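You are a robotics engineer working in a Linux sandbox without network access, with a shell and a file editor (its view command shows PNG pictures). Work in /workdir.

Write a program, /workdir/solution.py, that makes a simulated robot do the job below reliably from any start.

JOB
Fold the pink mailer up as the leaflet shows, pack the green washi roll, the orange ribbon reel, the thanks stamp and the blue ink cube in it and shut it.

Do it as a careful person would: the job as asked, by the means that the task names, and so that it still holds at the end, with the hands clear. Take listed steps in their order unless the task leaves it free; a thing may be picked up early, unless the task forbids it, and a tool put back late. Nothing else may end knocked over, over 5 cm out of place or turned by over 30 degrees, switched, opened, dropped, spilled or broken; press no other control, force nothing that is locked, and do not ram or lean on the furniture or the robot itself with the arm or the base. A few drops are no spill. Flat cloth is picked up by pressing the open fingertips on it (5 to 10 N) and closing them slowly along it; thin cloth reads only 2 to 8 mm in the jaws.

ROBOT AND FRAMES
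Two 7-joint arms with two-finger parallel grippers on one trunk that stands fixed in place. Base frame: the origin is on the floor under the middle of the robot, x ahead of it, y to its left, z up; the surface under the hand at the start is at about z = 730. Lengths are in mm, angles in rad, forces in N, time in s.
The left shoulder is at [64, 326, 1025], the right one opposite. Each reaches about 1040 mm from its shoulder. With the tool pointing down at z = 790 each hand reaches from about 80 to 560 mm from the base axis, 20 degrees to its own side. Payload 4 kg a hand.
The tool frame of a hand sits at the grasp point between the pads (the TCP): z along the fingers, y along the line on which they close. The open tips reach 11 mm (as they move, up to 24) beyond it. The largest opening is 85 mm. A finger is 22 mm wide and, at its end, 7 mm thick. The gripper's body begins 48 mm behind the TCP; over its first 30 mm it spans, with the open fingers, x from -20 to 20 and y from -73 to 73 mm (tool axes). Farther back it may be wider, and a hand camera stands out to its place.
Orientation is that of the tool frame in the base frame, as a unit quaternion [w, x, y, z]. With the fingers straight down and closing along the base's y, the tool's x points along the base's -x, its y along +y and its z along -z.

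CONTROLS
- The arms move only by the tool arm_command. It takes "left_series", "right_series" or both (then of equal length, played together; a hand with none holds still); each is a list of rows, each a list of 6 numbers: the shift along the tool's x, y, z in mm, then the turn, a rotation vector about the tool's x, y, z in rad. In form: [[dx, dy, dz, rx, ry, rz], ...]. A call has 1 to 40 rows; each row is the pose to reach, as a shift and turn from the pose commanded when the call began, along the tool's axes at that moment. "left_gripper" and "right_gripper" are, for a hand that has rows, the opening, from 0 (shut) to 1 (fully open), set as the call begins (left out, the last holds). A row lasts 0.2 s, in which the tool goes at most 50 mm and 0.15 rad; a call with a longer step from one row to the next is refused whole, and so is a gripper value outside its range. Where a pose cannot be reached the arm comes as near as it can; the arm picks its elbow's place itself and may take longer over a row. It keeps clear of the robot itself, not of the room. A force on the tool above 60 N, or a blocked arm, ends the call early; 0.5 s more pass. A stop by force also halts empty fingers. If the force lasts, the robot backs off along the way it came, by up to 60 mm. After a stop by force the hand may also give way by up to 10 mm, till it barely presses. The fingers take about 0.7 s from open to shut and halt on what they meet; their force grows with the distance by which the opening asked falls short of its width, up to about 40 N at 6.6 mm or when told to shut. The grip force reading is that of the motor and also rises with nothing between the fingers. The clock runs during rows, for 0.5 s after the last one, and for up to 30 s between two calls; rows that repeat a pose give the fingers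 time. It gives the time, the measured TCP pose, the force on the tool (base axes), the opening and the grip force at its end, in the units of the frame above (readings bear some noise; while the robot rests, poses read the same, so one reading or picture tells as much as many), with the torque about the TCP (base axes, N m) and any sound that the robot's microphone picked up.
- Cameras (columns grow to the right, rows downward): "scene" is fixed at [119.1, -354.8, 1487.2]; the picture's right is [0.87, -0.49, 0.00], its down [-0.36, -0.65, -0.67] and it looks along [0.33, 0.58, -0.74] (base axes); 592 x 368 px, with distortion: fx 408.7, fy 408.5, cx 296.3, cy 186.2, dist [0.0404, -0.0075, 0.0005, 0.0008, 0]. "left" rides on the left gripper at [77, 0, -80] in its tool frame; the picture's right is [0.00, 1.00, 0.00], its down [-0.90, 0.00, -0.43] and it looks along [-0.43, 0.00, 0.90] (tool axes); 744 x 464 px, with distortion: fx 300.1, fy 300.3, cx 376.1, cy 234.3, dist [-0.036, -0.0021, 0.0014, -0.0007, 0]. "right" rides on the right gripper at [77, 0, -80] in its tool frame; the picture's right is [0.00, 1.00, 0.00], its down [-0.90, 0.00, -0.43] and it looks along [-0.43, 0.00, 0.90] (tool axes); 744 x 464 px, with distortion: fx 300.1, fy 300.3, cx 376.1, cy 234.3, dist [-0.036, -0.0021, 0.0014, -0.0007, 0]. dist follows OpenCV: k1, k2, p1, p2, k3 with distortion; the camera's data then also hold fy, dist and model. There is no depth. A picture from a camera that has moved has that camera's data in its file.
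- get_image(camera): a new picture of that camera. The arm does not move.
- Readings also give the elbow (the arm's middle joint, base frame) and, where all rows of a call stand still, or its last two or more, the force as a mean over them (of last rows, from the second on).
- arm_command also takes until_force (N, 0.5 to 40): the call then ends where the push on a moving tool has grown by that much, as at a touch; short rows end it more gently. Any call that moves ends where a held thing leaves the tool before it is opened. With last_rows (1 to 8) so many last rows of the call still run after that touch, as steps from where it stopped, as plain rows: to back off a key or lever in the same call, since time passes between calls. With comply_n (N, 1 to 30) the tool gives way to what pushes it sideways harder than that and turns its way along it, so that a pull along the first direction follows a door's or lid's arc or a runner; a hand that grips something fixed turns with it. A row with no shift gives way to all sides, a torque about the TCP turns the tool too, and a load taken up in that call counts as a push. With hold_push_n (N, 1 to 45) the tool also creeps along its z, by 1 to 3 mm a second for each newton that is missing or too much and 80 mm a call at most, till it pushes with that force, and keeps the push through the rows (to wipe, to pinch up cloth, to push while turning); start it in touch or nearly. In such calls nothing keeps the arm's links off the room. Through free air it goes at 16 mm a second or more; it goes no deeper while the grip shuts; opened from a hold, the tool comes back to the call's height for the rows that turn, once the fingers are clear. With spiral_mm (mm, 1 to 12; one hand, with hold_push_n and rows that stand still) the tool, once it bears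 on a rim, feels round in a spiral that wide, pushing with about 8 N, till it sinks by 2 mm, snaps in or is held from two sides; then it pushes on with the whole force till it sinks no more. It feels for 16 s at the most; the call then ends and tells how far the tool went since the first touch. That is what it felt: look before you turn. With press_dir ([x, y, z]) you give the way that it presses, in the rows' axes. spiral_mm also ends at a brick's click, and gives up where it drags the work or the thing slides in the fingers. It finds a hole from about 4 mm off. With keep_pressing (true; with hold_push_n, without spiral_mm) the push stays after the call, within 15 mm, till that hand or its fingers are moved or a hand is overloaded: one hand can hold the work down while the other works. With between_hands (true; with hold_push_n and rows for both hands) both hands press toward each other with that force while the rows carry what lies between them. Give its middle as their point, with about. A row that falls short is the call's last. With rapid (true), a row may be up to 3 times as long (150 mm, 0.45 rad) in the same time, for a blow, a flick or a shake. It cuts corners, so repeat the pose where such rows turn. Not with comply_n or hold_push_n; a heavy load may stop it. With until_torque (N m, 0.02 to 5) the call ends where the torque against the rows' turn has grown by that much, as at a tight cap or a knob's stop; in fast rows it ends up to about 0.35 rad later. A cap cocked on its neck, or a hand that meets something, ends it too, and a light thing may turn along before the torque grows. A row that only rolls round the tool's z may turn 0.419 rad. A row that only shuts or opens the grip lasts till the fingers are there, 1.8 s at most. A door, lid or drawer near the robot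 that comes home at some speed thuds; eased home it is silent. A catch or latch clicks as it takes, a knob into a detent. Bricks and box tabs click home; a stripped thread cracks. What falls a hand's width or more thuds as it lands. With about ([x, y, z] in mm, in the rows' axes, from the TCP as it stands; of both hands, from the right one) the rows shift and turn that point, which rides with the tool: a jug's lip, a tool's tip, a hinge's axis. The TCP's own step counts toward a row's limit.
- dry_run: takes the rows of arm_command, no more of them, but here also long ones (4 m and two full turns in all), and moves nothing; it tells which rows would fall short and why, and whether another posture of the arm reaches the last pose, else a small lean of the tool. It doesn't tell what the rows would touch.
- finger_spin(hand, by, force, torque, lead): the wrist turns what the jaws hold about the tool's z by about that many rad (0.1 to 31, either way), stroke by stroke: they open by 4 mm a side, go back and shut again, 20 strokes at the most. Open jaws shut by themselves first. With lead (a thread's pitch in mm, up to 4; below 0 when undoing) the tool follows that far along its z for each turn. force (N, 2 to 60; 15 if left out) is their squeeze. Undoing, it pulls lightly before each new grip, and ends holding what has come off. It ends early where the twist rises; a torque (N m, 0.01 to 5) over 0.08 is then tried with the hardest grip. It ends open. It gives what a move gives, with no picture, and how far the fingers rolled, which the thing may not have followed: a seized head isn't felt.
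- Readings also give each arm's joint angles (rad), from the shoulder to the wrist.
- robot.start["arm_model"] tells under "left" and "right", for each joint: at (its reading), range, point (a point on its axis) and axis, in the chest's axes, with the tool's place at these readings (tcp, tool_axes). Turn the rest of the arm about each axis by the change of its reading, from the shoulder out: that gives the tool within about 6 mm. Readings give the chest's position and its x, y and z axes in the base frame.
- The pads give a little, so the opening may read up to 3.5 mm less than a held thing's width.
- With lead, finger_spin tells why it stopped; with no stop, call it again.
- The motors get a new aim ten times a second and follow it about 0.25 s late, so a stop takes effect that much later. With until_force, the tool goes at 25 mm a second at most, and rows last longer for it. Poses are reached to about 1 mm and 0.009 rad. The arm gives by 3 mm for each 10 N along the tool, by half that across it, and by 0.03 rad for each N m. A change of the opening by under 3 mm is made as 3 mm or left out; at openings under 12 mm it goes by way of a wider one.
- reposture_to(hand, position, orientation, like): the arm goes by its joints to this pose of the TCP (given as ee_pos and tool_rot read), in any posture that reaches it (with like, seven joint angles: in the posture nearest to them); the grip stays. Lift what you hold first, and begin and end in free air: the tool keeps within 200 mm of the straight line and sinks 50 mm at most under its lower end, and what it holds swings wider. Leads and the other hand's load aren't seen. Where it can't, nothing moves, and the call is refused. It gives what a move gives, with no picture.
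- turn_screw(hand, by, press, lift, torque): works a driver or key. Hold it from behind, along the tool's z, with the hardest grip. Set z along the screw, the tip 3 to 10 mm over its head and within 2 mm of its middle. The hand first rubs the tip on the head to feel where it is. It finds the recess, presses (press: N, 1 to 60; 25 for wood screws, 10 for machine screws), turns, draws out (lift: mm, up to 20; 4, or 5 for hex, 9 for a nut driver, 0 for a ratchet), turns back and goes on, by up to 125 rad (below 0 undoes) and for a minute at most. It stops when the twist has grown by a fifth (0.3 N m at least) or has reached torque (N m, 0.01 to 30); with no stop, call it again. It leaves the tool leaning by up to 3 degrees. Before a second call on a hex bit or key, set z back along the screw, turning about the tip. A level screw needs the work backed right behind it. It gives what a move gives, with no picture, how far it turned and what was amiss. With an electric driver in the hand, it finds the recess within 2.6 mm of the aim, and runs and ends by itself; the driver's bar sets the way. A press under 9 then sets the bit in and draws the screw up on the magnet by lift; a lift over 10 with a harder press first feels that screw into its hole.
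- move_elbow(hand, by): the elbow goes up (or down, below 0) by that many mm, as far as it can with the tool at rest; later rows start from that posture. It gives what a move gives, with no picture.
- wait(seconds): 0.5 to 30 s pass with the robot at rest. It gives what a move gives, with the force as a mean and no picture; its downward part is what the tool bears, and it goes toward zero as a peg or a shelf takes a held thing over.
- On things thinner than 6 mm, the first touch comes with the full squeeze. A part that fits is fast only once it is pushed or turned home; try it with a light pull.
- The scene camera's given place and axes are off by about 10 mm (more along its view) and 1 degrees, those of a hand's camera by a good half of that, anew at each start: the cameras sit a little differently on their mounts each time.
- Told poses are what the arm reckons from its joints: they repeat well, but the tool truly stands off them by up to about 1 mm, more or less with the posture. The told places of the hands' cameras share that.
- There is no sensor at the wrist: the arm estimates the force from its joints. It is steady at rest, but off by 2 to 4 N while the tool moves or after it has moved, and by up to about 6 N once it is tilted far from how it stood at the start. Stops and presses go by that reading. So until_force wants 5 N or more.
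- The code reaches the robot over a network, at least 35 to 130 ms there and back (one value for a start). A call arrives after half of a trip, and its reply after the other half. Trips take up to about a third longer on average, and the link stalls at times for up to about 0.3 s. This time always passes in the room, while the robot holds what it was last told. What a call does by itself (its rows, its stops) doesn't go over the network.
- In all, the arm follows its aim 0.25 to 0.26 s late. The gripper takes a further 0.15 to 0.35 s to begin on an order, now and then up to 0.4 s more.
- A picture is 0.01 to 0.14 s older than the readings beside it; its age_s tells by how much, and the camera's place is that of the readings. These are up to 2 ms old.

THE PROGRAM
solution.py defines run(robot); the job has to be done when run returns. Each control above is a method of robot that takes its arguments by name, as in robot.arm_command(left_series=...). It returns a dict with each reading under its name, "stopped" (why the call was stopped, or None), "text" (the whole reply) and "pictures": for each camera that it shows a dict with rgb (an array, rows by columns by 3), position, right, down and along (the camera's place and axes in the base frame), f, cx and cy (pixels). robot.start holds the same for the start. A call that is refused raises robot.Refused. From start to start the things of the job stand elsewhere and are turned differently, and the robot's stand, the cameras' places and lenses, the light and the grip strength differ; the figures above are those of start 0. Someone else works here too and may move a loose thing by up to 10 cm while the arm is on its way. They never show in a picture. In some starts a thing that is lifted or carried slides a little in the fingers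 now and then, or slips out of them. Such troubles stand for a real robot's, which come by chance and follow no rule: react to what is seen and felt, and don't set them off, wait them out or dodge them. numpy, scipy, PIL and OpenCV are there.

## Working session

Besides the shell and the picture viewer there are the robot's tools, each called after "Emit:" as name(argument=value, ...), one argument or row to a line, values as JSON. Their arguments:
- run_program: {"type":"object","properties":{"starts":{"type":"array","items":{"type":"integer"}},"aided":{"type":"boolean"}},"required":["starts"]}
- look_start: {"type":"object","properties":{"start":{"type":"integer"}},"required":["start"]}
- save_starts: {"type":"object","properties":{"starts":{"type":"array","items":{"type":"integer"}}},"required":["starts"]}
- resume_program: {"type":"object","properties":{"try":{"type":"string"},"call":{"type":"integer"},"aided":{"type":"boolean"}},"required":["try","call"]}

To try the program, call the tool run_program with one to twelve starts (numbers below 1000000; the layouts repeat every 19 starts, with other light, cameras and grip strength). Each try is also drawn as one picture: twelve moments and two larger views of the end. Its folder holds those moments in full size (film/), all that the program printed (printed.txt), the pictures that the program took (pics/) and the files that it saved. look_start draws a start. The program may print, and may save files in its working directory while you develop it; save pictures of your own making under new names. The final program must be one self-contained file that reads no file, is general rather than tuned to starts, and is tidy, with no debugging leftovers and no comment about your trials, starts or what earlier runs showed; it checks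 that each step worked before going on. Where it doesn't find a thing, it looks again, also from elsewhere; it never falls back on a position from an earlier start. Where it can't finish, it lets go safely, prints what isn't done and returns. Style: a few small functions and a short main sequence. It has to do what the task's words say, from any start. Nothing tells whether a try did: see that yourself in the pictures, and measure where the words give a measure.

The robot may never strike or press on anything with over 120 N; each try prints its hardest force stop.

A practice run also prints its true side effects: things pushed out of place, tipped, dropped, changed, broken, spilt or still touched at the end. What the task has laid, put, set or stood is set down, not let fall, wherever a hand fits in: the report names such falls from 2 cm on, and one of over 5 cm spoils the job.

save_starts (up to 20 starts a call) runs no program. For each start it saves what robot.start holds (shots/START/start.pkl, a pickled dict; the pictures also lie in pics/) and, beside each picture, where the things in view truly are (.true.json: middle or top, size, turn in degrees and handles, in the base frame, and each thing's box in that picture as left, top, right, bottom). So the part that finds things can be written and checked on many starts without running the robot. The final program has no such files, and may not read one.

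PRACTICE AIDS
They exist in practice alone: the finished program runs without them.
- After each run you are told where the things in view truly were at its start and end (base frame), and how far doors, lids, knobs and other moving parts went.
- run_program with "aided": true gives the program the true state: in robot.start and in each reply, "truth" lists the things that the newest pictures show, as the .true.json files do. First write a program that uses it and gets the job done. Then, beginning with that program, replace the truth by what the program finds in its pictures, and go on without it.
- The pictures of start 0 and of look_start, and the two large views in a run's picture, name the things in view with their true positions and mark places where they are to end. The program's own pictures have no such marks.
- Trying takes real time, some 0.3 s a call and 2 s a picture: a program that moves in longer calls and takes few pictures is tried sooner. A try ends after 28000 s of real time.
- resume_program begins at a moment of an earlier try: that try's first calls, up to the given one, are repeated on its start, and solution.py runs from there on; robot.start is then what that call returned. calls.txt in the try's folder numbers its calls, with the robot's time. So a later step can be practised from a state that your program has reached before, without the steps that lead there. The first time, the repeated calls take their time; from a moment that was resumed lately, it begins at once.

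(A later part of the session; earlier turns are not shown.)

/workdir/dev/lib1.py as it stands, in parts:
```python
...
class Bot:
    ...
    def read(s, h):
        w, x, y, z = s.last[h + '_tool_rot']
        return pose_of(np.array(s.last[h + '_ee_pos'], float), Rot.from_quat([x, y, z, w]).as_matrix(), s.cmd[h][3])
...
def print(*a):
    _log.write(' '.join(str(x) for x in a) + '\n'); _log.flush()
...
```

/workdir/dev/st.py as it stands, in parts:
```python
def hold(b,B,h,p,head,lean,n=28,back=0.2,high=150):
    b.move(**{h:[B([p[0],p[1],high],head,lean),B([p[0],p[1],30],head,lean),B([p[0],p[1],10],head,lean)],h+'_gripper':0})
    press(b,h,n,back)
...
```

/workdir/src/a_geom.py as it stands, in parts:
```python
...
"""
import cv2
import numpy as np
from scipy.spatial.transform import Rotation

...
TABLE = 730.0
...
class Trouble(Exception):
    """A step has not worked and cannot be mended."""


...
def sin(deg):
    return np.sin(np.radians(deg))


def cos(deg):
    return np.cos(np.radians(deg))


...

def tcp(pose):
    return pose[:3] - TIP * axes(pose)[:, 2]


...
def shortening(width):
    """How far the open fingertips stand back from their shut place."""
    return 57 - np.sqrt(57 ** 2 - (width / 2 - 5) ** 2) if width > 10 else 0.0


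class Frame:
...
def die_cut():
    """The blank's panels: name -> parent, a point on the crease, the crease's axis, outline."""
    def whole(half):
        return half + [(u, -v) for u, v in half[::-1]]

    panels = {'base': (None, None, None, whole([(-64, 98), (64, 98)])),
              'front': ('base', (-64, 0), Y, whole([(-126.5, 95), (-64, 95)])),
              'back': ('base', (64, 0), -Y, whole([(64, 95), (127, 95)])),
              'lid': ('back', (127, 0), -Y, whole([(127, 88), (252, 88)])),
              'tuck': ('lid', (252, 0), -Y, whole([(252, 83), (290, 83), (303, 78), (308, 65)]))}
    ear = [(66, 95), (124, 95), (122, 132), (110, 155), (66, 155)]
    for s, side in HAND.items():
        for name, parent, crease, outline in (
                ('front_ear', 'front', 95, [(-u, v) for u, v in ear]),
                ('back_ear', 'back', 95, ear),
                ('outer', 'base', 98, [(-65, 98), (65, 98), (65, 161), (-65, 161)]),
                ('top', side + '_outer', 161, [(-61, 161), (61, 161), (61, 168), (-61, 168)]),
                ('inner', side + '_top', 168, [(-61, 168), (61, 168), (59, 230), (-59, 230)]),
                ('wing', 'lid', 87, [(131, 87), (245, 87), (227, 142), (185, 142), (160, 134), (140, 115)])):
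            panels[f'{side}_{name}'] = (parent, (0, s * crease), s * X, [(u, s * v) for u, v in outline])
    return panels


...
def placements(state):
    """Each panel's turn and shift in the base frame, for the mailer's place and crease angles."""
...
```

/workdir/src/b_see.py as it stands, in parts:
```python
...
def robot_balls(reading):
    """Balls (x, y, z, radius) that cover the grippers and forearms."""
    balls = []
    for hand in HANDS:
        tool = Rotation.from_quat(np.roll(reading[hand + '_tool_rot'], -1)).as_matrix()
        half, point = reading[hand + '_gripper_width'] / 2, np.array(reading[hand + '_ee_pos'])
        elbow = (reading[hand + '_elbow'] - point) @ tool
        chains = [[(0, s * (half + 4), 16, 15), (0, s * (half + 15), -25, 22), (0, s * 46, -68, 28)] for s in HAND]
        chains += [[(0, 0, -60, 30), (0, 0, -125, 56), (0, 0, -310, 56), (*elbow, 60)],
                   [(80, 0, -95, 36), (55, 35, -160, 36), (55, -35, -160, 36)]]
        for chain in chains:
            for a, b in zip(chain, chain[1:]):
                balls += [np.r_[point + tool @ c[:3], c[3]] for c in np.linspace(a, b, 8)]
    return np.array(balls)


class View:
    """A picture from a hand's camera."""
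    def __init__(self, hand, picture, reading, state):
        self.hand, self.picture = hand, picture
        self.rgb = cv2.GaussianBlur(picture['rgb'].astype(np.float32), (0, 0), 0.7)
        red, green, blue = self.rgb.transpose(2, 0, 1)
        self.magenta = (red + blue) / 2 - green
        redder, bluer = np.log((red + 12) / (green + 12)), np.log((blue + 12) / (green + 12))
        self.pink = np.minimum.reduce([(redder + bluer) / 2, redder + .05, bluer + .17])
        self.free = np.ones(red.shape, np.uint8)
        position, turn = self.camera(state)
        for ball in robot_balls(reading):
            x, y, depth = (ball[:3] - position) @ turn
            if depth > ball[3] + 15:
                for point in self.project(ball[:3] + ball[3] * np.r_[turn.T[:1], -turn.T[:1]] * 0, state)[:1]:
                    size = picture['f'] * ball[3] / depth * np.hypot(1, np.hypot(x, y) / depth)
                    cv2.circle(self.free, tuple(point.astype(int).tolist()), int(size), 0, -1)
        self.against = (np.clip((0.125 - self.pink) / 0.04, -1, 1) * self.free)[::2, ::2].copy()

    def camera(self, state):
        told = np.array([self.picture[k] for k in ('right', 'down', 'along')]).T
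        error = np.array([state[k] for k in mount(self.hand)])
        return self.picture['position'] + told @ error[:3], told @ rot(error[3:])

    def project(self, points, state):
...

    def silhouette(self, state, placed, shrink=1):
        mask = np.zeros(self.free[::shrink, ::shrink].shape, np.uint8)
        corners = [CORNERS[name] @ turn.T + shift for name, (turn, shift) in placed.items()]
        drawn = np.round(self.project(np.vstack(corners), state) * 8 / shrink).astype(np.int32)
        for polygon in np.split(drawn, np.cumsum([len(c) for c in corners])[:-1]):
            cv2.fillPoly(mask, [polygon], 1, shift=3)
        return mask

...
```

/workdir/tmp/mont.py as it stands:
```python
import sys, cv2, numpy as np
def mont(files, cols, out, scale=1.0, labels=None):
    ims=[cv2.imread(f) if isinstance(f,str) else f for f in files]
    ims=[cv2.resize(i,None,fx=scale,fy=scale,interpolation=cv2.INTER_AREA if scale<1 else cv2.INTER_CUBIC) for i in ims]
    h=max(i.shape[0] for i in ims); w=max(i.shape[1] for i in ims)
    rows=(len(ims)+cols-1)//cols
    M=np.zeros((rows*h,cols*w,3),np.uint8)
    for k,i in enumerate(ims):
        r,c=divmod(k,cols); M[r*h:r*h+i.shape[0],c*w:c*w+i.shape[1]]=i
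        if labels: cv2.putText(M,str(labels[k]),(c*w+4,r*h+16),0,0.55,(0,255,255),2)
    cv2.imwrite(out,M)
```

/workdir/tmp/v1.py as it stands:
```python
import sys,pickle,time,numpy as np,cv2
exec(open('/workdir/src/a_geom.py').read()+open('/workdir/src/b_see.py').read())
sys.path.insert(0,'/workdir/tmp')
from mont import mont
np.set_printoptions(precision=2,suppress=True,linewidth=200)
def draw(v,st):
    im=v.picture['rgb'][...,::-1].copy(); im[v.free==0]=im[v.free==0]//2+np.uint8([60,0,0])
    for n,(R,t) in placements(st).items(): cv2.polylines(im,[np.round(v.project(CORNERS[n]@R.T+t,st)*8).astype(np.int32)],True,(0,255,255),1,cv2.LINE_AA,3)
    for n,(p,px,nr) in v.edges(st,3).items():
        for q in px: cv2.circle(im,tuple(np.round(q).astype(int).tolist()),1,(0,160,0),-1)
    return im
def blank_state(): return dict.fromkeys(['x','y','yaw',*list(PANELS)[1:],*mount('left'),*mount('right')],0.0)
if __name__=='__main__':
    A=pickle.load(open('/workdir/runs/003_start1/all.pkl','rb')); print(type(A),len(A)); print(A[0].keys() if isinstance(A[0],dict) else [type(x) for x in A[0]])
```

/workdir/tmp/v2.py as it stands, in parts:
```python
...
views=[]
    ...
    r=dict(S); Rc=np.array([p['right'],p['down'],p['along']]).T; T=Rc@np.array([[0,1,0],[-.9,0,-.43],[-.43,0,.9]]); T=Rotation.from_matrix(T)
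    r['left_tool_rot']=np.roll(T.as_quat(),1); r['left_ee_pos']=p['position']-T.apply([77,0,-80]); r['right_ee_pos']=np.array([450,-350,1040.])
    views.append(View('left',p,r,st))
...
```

View /workdir/tmp/m.png

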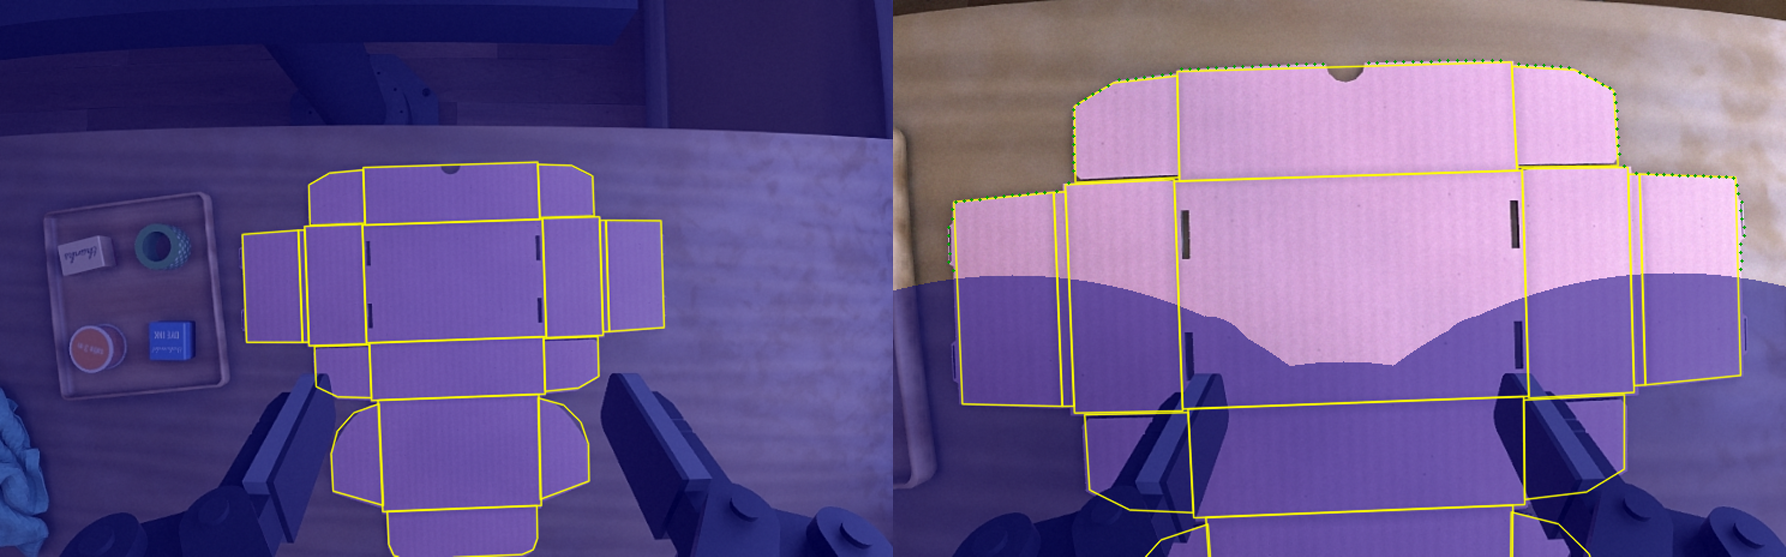

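```bash
cd /workdir; python - <<'E'
s=open('src/b_see.py').read()
i=s.index("        self.free = np.ones"); j=s.index("        self.against")
s=s[:i]+'''        position, turn = self.camera(state)
        rows, columns = np.mgrid[1.5:red.shape[0]:4, 1.5:red.shape[1]:4]
        rays = np.dstack([(columns - picture['cx']) / picture['f'], (rows - picture['cy']) / picture['fy']])
        rays = np.dstack([rays * (1 - picture['dist'][0] * np.sum(rays ** 2, 2, keepdims=True)), np.ones(rows.shape)])
        balls = robot_balls(reading)
        centres = (balls[:, :3] - position) @ turn
        gap = np.sum(centres ** 2, 1) - balls[:, 3] ** 2
        hidden = rays @ centres[gap > 3000].T > np.linalg.norm(rays, axis=2, keepdims=True) * np.sqrt(gap[gap > 3000])
        self.free = cv2.resize(np.uint8(~hidden.any(2)), red.shape[::-1], interpolation=cv2.INTER_NEAREST)
'''+s[j:]
s=s.replace("[(0, s * (half + 4), 16, 15), (0, s * (half + 15), -25, 22), (0, s * 46, -68, 28)]","[(0, s * (half + 4), 16 - shortening(2 * half), 15), (0, s * (half + 16), -30, 20), (0, s * 46, -72, 25)]")
open('src/b_see.py','w').write(s)
E
sed -i "s/r\['right_ee_pos'\]=np.array(\[450,-350,1040.\])/r['right_ee_pos']=np.array([450,-350,1040.]); r['left_elbow']=np.array([200,500,1400.])/" tmp/v2.py; python tmp/v2.py 2>&1 | grep -v Warn
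```

```text
910 1.7590153217315674 {'x': 469.65, 'y': 267.24, 'yaw': 1.92, 'left_mount_0': -0.79, 'left_mount_1': 1.86, 'left_mount_2': 2.81, 'left_mount_3': -0.03, 'left_mount_4': 0.44, 'left_mount_5': -0.11}
207 0.39; 167 0.47; 108 0.51; 115 0.64; 108 1.1; 83 0.66; 66 0.89; 103 0.94; 114 1.18; 131 0.99; 
front (-1.0, -0.0) 0.3 0.3 0.4 0.3 0.4 0.4 0.3 0.4 0.4 0.4 0.4 0.5 0.4 0.4 0.3 0.4 0.3 -6.4 -6.7 -3.6 0.3 0.3 0.3 0.4 0.4 0.3 0.2 0.4 0.3 0.3 0.3 0.3 0.3 0.4 0.3 0.1
left_front_ear (-1.0, 0.05) 0.8 0.7 0.7 0.6 0.6 0.5 0.5
left_front_ear (-0.89, 0.46) -0.7 -0.9 -0.7 -0.8 -0.9
left_front_ear (-0.0, 1.0) -0.1 -0.2 -0.2 -0.0 -0.1 -0.0 -0.0 -0.1
left_back_ear (1.0, 0.05) 1.4 1.5 1.3 1.3 1.0 1.1 1.0
left_back_ear (0.0, 1.0) 0.3 0.5 0.5 0.5 0.4 0.6 0.4 -0.1
left_outer (1.0, 0.0) 0.9
left_outer (-1.0, 0.0) 0.3
left_top (1.0, 0.0) 0.7
left_top (-1.0, 0.0) 0.2
left_inner (1.0, 0.03) 0.4 0.6 0.6 0.8 0.3 0.4 0.4 -0.1 0.3 0.1 -0.2 -0.0
left_inner (0.0, 1.0) -0.5 -0.4 0.8 2.2 2.8 2.4 1.1 0.6 -1.0 -0.3 -0.6 -0.8 -0.7 -0.4 -0.4 -0.6 2.4 2.6 2.5 1.6 1.9 -0.4 -0.6
left_inner (-1.0, 0.03) -0.9 -0.6 -0.6 -0.5 -0.3 -0.3 -0.5 -0.2 -0.1 -0.0 0.1 0.2
left_wing (0.95, 0.31) 0.9 0.9 1.1 0.7 0.6 0.2 -0.0 -0.1
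left_wing (0.0, 1.0) -0.8 -0.8 -0.7 -0.6 -0.7 -0.7 -0.7 -0.7
left_wing (-0.95, 0.31) -2.1 -0.4 0.9 1.6 1.8
back (-0.0, -1.0) -2.5
left_outer (0.0, 1.0) 1.4
left_wing (-0.69, 0.72) -3.7 -3.5 -3.2 -3.0 -2.7
back (1.0, -0.0) 1.1
lid (-0.0, 1.0) -0.3
lid (1.0, -0.0) 1.0
lid (-0.0, -1.0) 0.3 0.8
tuck (-0.0, -1.0) 0.0 -0.1
left_back_ear (0.89, 0.46) -0.2 -0.2 -0.2 -0.4 -0.5
left_wing (-0.3, 0.95) -0.5 -1.6 -2.7 -3.5 -4.0
```

View /workdir/tmp/m.png

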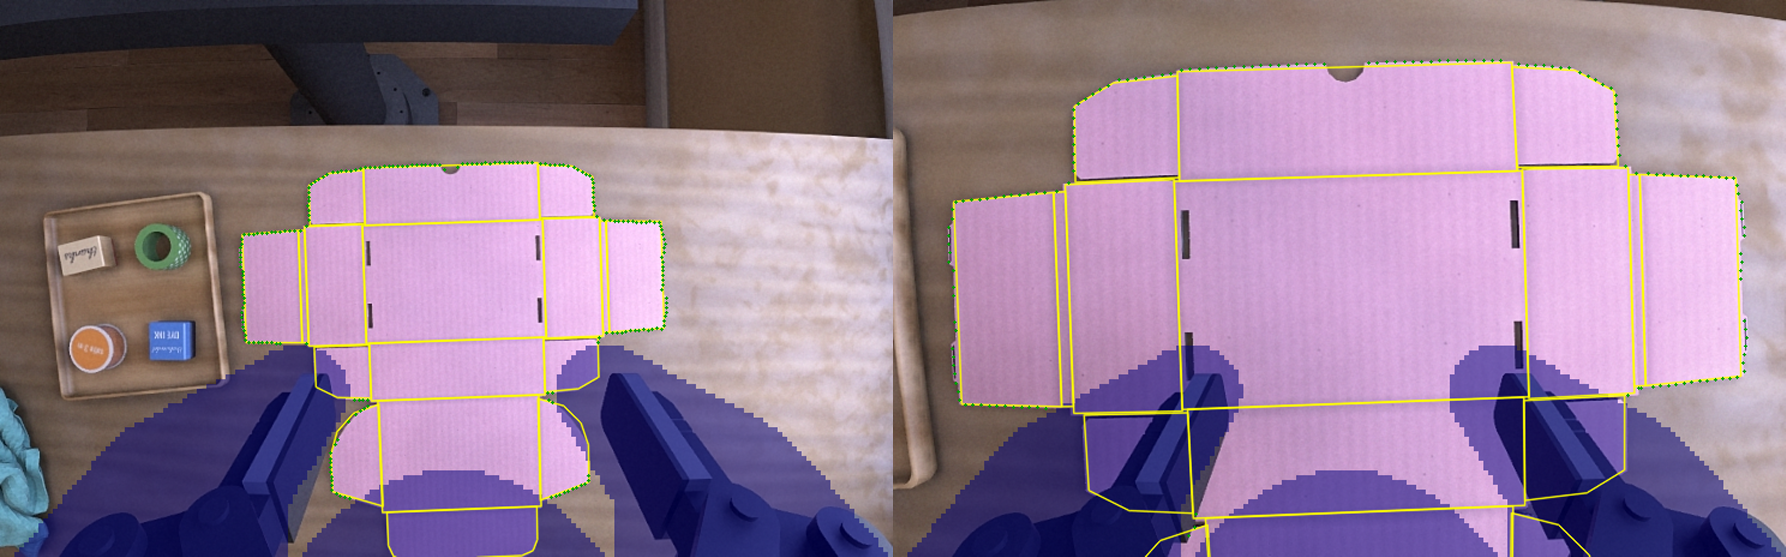

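```bash
cd /workdir; python - <<'E'
s=open('src/b_see.py').read()
s=s.replace("16 - shortening(2 * half), 15), (0, s * (half + 16), -30, 20), (0, s * 46, -72, 25)]","15 - shortening(2 * half), 14), (0, s * (half + 8), -15, 15), (0, s * (half + 20), -38, 17),\n                   (0, s * 48, -76, 22)]").replace("(0, 0, -60, 30), (0, 0, -125, 56)","(0, 0, -72, 28), (0, 0, -135, 54)").replace("(0, 0, -310, 56)","(0, 0, -310, 54)")
open('src/b_see.py','w').write(s)
E
cat >> tmp/v2.py <<'E'
res=.25; us=np.arange(-135,320,res); vs=np.arange(-240,240,res)
R,t=placements(st)['base']; G=np.stack(np.meshgrid(us,vs)+(np.full((len(vs),len(us)),1.5),),-1)@R.T+t
acc=0;wt=0
for v in views[1:]:
    uv=v.project(G,st).astype(np.float32); w=cv2.remap(v.free.astype(np.float32),uv,None,1)/np.linalg.norm(G-v.camera(st)[0],axis=2)**6
    acc=acc+w[...,None]*cv2.remap(v.picture['rgb'].astype(np.float32),uv,None,cv2.INTER_CUBIC); wt=wt+w
im=acc/(wt[...,None]+1e-30); mg=(im[...,0]+im[...,2])/2-im[...,1]; mk=np.uint8(mg>.5*np.median(mg[mg>25])+2)
c=max(cv2.findContours(mk,cv2.RETR_EXTERNAL,cv2.CHAIN_APPROX_NONE)[0],key=len); p=cv2.approxPolyDP(c,2.5,True)[:,0]*res+[us[0],vs[0]]
print(' '.join(f'({a:.1f},{b:.1f})' for a,b in p))
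cv2.imwrite('tmp/m.png',cv2.resize(np.clip(im,0,255).astype(np.uint8)[...,::-1],None,fx=.55,fy=.55,interpolation=cv2.INTER_AREA))
E
python tmp/v2.py 2>&1 | tail -1
```

```text
(-56.5,-229.5) (-58.0,-228.8) (-61.0,-163.2) (-62.0,-162.0) (-65.2,-161.5) (-65.5,-103.8) (-64.2,-99.8) (-64.8,-96.2) (-66.5,-95.5) (-67.5,-97.8) (-67.2,-150.0) (-71.2,-154.5) (-108.5,-154.8) (-110.5,-152.5) (-122.8,-128.8) (-124.8,-96.8) (-126.8,-94.2) (-127.0,-12.8) (-126.0,-10.8) (-121.0,-9.0) (-118.0,-6.0) (-116.0,-0.2) (-117.5,5.5) (-121.5,9.5) (-126.8,11.5) (-127.0,15.2) (-126.8,94.2) (-124.5,98.5) (-122.5,130.0) (-108.8,155.0) (-73.0,155.2) (-70.2,154.5) (-66.8,150.2) (-67.2,97.5) (-65.8,96.2) (-64.2,100.0) (-65.5,104.2) (-66.0,132.8) (-65.2,138.0) (-66.2,149.5) (-65.5,160.8) (-61.2,163.5) (-57.8,228.5) (-52.5,229.8) (-46.2,229.5) (-43.8,231.8) (-38.2,229.8) (-34.2,232.0) (-28.5,232.8) (-24.0,232.5) (-21.2,229.8) (-19.2,229.2) (-11.2,230.0) (2.0,228.8) (9.5,230.0) (20.5,229.8) (23.0,232.0) (24.2,232.0) (26.0,230.2) (29.5,232.0) (35.0,233.0) (40.8,231.8) (44.5,232.0) (47.2,229.8) (50.5,229.8) (50.8,227.5) (52.2,228.2) (51.5,229.5) (57.2,229.5) (57.8,228.2) (54.5,227.2) (53.0,225.0) (55.5,222.8) (56.2,224.8) (57.2,222.8) (58.5,222.5) (57.2,221.2) (52.8,220.0) (52.5,218.2) (58.8,215.2) (58.8,214.0) (56.8,212.0) (59.2,207.0) (58.2,205.0) (58.2,200.5) (59.5,200.8) (59.8,199.8) (58.2,196.0) (60.0,193.2) (59.2,188.5) (60.5,186.0) (61.2,164.8) (62.0,163.0) (64.0,162.8) (65.5,161.2) (66.0,108.2) (64.5,98.8) (65.8,96.8) (67.2,98.0) (67.0,146.8) (67.8,152.0) (71.5,155.5) (108.0,155.5) (109.5,154.8) (122.8,130.0) (125.2,97.0) (127.8,94.5) (128.8,89.0) (130.2,89.8) (131.0,95.8) (135.5,105.5) (142.5,114.2) (154.8,124.8) (182.8,141.0) (225.5,141.8) (228.0,137.8) (244.8,90.0) (252.0,87.5) (253.2,83.2) (263.8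,83.0) (263.8,82.0) (261.2,81.8) (260.8,59.2) (261.8,62.0) (264.5,62.2) (264.8,64.8) (267.5,65.0) (267.5,67.5) (270.5,67.8) (270.5,70.5) (276.0,70.5) (276.5,73.2) (279.0,73.2) (279.5,76.0) (282.0,76.0) (282.5,78.8) (285.2,79.0) (285.5,81.5) (290.0,82.2) (295.2,81.0) (303.0,75.8) (305.0,73.0) (300.8,-10.0) (298.2,-10.2) (297.0,-44.5) (299.5,-45.0) (298.5,-79.0) (294.0,-81.5) (286.8,-82.8) (254.0,-82.8) (251.5,-88.0) (245.8,-88.5) (239.8,-103.0) (239.8,-105.2) (228.2,-137.5) (225.8,-141.2) (183.8,-141.2) (181.2,-140.5) (165.5,-131.5) (153.8,-123.5) (144.2,-115.0) (136.0,-105.0) (131.8,-96.2) (130.8,-89.5) (128.8,-88.2) (128.0,-94.0) (125.0,-97.8) (123.0,-130.0) (109.5,-154.8) (108.0,-155.2) (72.2,-155.0) (67.8,-150.5) (67.5,-138.8) (67.8,-96.8) (66.2,-95.8) (64.8,-98.2) (66.0,-104.5) (65.8,-161.0) (61.5,-163.0) (58.5,-228.8) (46.8,-229.5) (44.2,-232.0) (41.5,-230.8) (32.8,-231.2) (32.2,-230.5) (26.2,-230.5) (24.0,-232.0) (21.2,-229.2) (18.8,-229.0) (-20.2,-229.2) (-23.2,-232.0) (-25.8,-231.0) (-29.0,-231.8) (-33.2,-230.8) (-43.8,-232.0) (-46.5,-229.2)
```

View /workdir/tmp/m.png

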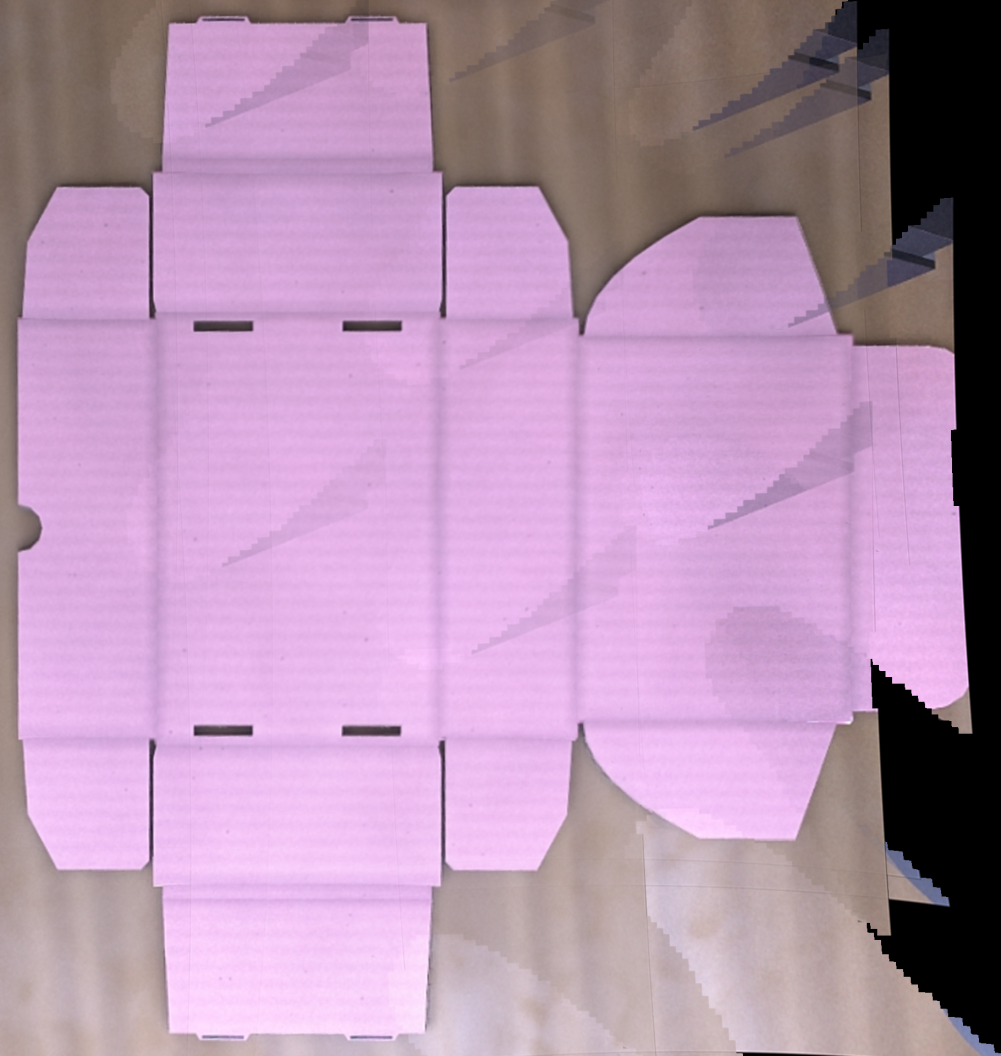

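```bash
cd /workdir; python - <<'E'
s=open('src/a_geom.py').read()
s=s.replace("(-126.5, 95)","(-126.8, 95)").replace("whole([(64, 95), (127, 95)])","whole([(64, 95), (127.5, 95)])").replace("[(252, 83), (290, 83), (303, 78), (308, 65)]","[(252, 83), (291, 82.5), (302, 77), (308, 65)]")
s=s.replace("ear = [(66, 95), (124, 95), (122, 132), (110, 155), (66, 155)]","""ear = [(67, 95), (125, 95), (122.8, 130), (109, 155), (67, 155)]
    inner = whole([(168, 61), (229.5, 58), (229.5, 46), (232, 43), (232, 24), (229.5, 21)])
    wing = [(130.5, 87), (245.5, 87), (226.5, 141.5), (183, 141.5), (154, 124), (143, 114.5), (135.7, 105)]""")
s=s.replace("[(-65, 98), (65, 98), (65, 161), (-65, 161)]","[(-65.5, 98), (65.5, 98), (65.5, 161), (-65.5, 161)]").replace("[(-61, 168), (61, 168), (59, 230), (-59, 230)]","[(u, v) for v, u in inner]").replace("[(131, 87), (245, 87), (227, 142), (185, 142), (160, 134), (140, 115)]","wing")
s=s.replace("import cv2\nimport numpy","import re\n\nimport cv2\nimport numpy")
s=s.replace('''    """A step has not worked and cannot be mended."""
''','''    """A step has not worked, however often it was tried."""


class Blocked(Exception):
    """A hand has not got where it was sent, or has lost its hold."""
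''')
s=s.replace("def tcp(pose):",'''def tool_axes(reading, hand):
    return Rotation.from_quat(np.roll(reading[hand + '_tool_rot'], -1)).as_matrix()


def tcp(pose):''')
open('src/a_geom.py','w').write(s)
s=open('src/b_see.py').read()
s=s.replace("tool = Rotation.from_quat(np.roll(reading[hand + '_tool_rot'], -1)).as_matrix()","tool = tool_axes(reading, hand)")
s=s.replace('''    def silhouette(''','''    def from_above(self, state, xs, ys, z):
        """The picture laid onto a level grid, and which of the grid's points it shows."""
        pixels = self.project(np.dstack([*np.meshgrid(xs, ys), np.full((len(ys), len(xs)), z)]), state).astype(np.float32)
        return (cv2.remap(self.rgb, pixels, None, cv2.INTER_LINEAR, borderMode=cv2.BORDER_REPLICATE),
                cv2.remap(self.free, pixels, None, cv2.INTER_NEAREST))

    def silhouette(''')
open('src/b_see.py','w').write(s)
E
cat > src/c_things.py <<'E'
# ---------------------------------------------------------------- seeing the things

class Thing:
    """A thing to pack: its top face, the colour that marks it, how it is gripped and where it goes."""

    def __init__(self, name, half, repeat, colour, grip, offset, slot):
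        self.name, self.half, self.repeat, self.colour = name, np.array(half, float), repeat, np.float32(colour)
        self.grip, self.offset, self.slot = grip, offset, slot

    def depth(self, x, y, yaw):
        """How far points lie inside the top face's rim, and along which of its four sides."""
        a, b = x * cos(yaw) + y * sin(yaw), y * cos(yaw) - x * sin(yaw)
        along, across = self.half[0] - np.abs(a), self.half[1] - np.abs(b)
        side = np.where(along < across, a > 0, 2 + (b > 0))
        return (np.minimum(along, across) if self.repeat else self.half[0] - np.hypot(x, y)), side


THINGS = [Thing('blue ink cube', (20, 20), 90, (-.6, -.4, 1), 40, 0, (30, 28)),
          Thing('thanks stamp', (25, 17), 180, (-.5, 1.5, 0), 34, 0, (29, -32)),
          Thing('green washi roll', (24, 24), 0, (-.5, 1, -.5), 13, 17.5, (-27, 47)),
          Thing('orange ribbon reel', (22.5, 22.5), 0, (1, 0, -1), 50, 0, (-27, -22))]


def find_thing(thing, view, state, middle, reach):
    """The thing's x, y and turn within reach of the middle, or None."""
    xs, ys = (np.arange(c - r - 36, c + r + 36, 2.0) for c, r in zip(middle, np.broadcast_to(reach, 2)))
    rgb, shown = view.from_above(state, xs, ys, TABLE + 21.5)
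    mark = np.log(rgb + 12) @ thing.colour
    x, y = np.mgrid[-34:35:2, -34:35:2][::-1]
    best = (0.12, None)
    for yaw in np.arange(0, thing.repeat or 1, 10):
        depth, side = thing.depth(x, y, yaw)

        def mean(values, where):
            return cv2.filter2D(values, -1, np.float32(where) / where.sum())

        score = np.min([mean(mark, (side == k) & (depth > 1) & (depth < 7)) - mean(mark, (side == k) & (depth < -1) & (depth > -7))
                        for k in range(4)], 0) * (mean(np.float32(shown), depth > -4) > .9)
        row, column = np.unravel_index(np.argmax(score[17:-17, 17:-17]), np.subtract(score.shape, 34))
        if score[row + 17, column + 17] > best[0]:
            best = score[row + 17, column + 17], (xs[column + 17], ys[row + 17], yaw)
    return best[1] and sharpen(thing, view, state, np.array(best[1]))


def sharpen(thing, view, state, place):
    """Moves the outline of the thing's top face onto the edges in the picture."""
    steps = np.arange(-40, 40.1, 0.8)
    rgb, _ = view.from_above(state, place[0] + steps, place[1] + steps, TABLE + 21.5)
    slope = np.gradient(rgb @ thing.colour)[::-1]
    toward = view.camera(state)[0] - [*place[:2], TABLE]
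    x, y = np.meshgrid(steps, steps)

    def fit(change):
        depth, _ = thing.depth(x - change[0], y - change[1], place[2] + change[2])
        inward = np.gradient(depth / 0.8)[::-1]
        facing = np.clip(1 + 3 * (inward[0] * toward[0] + inward[1] * toward[1]) / toward[2], .25, 1)
        return -np.sum(np.exp(-depth ** 2 / 3) * facing * (slope[0] * inward[0] + slope[1] * inward[1]))

    return place + minimize(fit, np.zeros(3), method='Nelder-Mead',
                            options={'initial_simplex': np.r_[[[0, 0, 0]], np.diag([2, 2, 5])], 'xatol': .1, 'fatol': 5}).x


E
sed -i 's/^from scipy.spatial.transform import Rotation/from scipy.optimize import minimize\nfrom scipy.spatial.transform import Rotation/' src/a_geom.py
cat > tmp/v3.py <<'E'
exec(open('/workdir/tmp/v1.py').read().split("if __name__")[0]+open('/workdir/src/c_things.py').read())
import json
st=blank_state()
for i in range(19):
    S=pickle.load(open(f'shots/{i}/start.pkl','rb')); v=View('right',S['pictures']['right'],S,st); T={}
    for k in ('scene','right','left'):
        j=json.load(open(f'shots/{i}/pics/000_{k}.true.json'))
        for t in (j if isinstance(j,list) else j.get('things',j)): T[t['name']]=t
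    out=[]; t0=time.time()
    for th in THINGS:
        p=find_thing(th,v,st,(440,-190),(220,280)); t=T[th.name]; px=v.project(np.array(t['centre'],float),st); vis=25<px[1]<440 and 25<px[0]<720
        out.append(('V ' if vis else '- ')+('None' if p is None else f"{p[0]-t['centre'][0]:.0f},{p[1]-t['centre'][1]:.0f},{((p[2]-t['yaw']+45)%90-45)*(th.repeat>0):.0f}"))
    print(i,' | '.join(out),round(time.time()-t0,1))
E
python tmp/v3.py
```

```text
0 V 8,2,-1 | - 129,72,-9 | - None | - 8,4,0 1.5
1 V -7,-1,-1 | V -7,1,-0 | V -7,1,-0 | V -8,-1,0 1.6
2 V -2,3,1 | V -3,2,0 | V -3,3,0 | V -3,1,0 1.6
3 V -2,-3,-1 | V 0,-1,0 | - -0,-3,-0 | V -2,-1,0 1.6
4 V 0,2,-0 | V 1,1,0 | V 1,0,0 | V 1,0,0 1.6
5 V 5,-1,1 | V 3,3,1 | V 5,1,0 | V 3,-0,0 1.4
6 - None | V -10,-2,0 | V -10,-3,0 | - None 1.3
7 - None | V -4,-3,0 | V -3,-4,-0 | V -4,-3,0 1.3
8 V -1,-11,0 | - 113,65,0 | - None | - None 1.3
9 V 2,3,0 | V 1,1,-1 | V 1,3,0 | V 2,2,0 1.3
10 - None | V 6,1,0 | - None | V 6,-2,0 1.2
11 - None | V -2,-0,-0 | V -2,0,-0 | - None 1.3
12 V 2,-0,-0 | - 105,93,-13 | - None | V 3,1,0 1.3
13 V 3,-4,1 | - 98,95,-4 | - None | V 2,-1,0 1.3
14 V -1,7,1 | V -2,9,0 | V -1,7,-0 | V -2,7,0 1.3
15 - None | V -3,6,-1 | - None | V -2,7,0 1.5
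16 V 5,-9,-2 | V 8,-5,-0 | V 9,-7,-0 | V 5,-7,0 1.5
17 V 2,-2,0 | V 5,-3,0 | V 3,-4,0 | V 4,-2,0 1.6
18 V 3,-0,2 | - 111,84,-1 | - None | V 3,1,0 1.3
```

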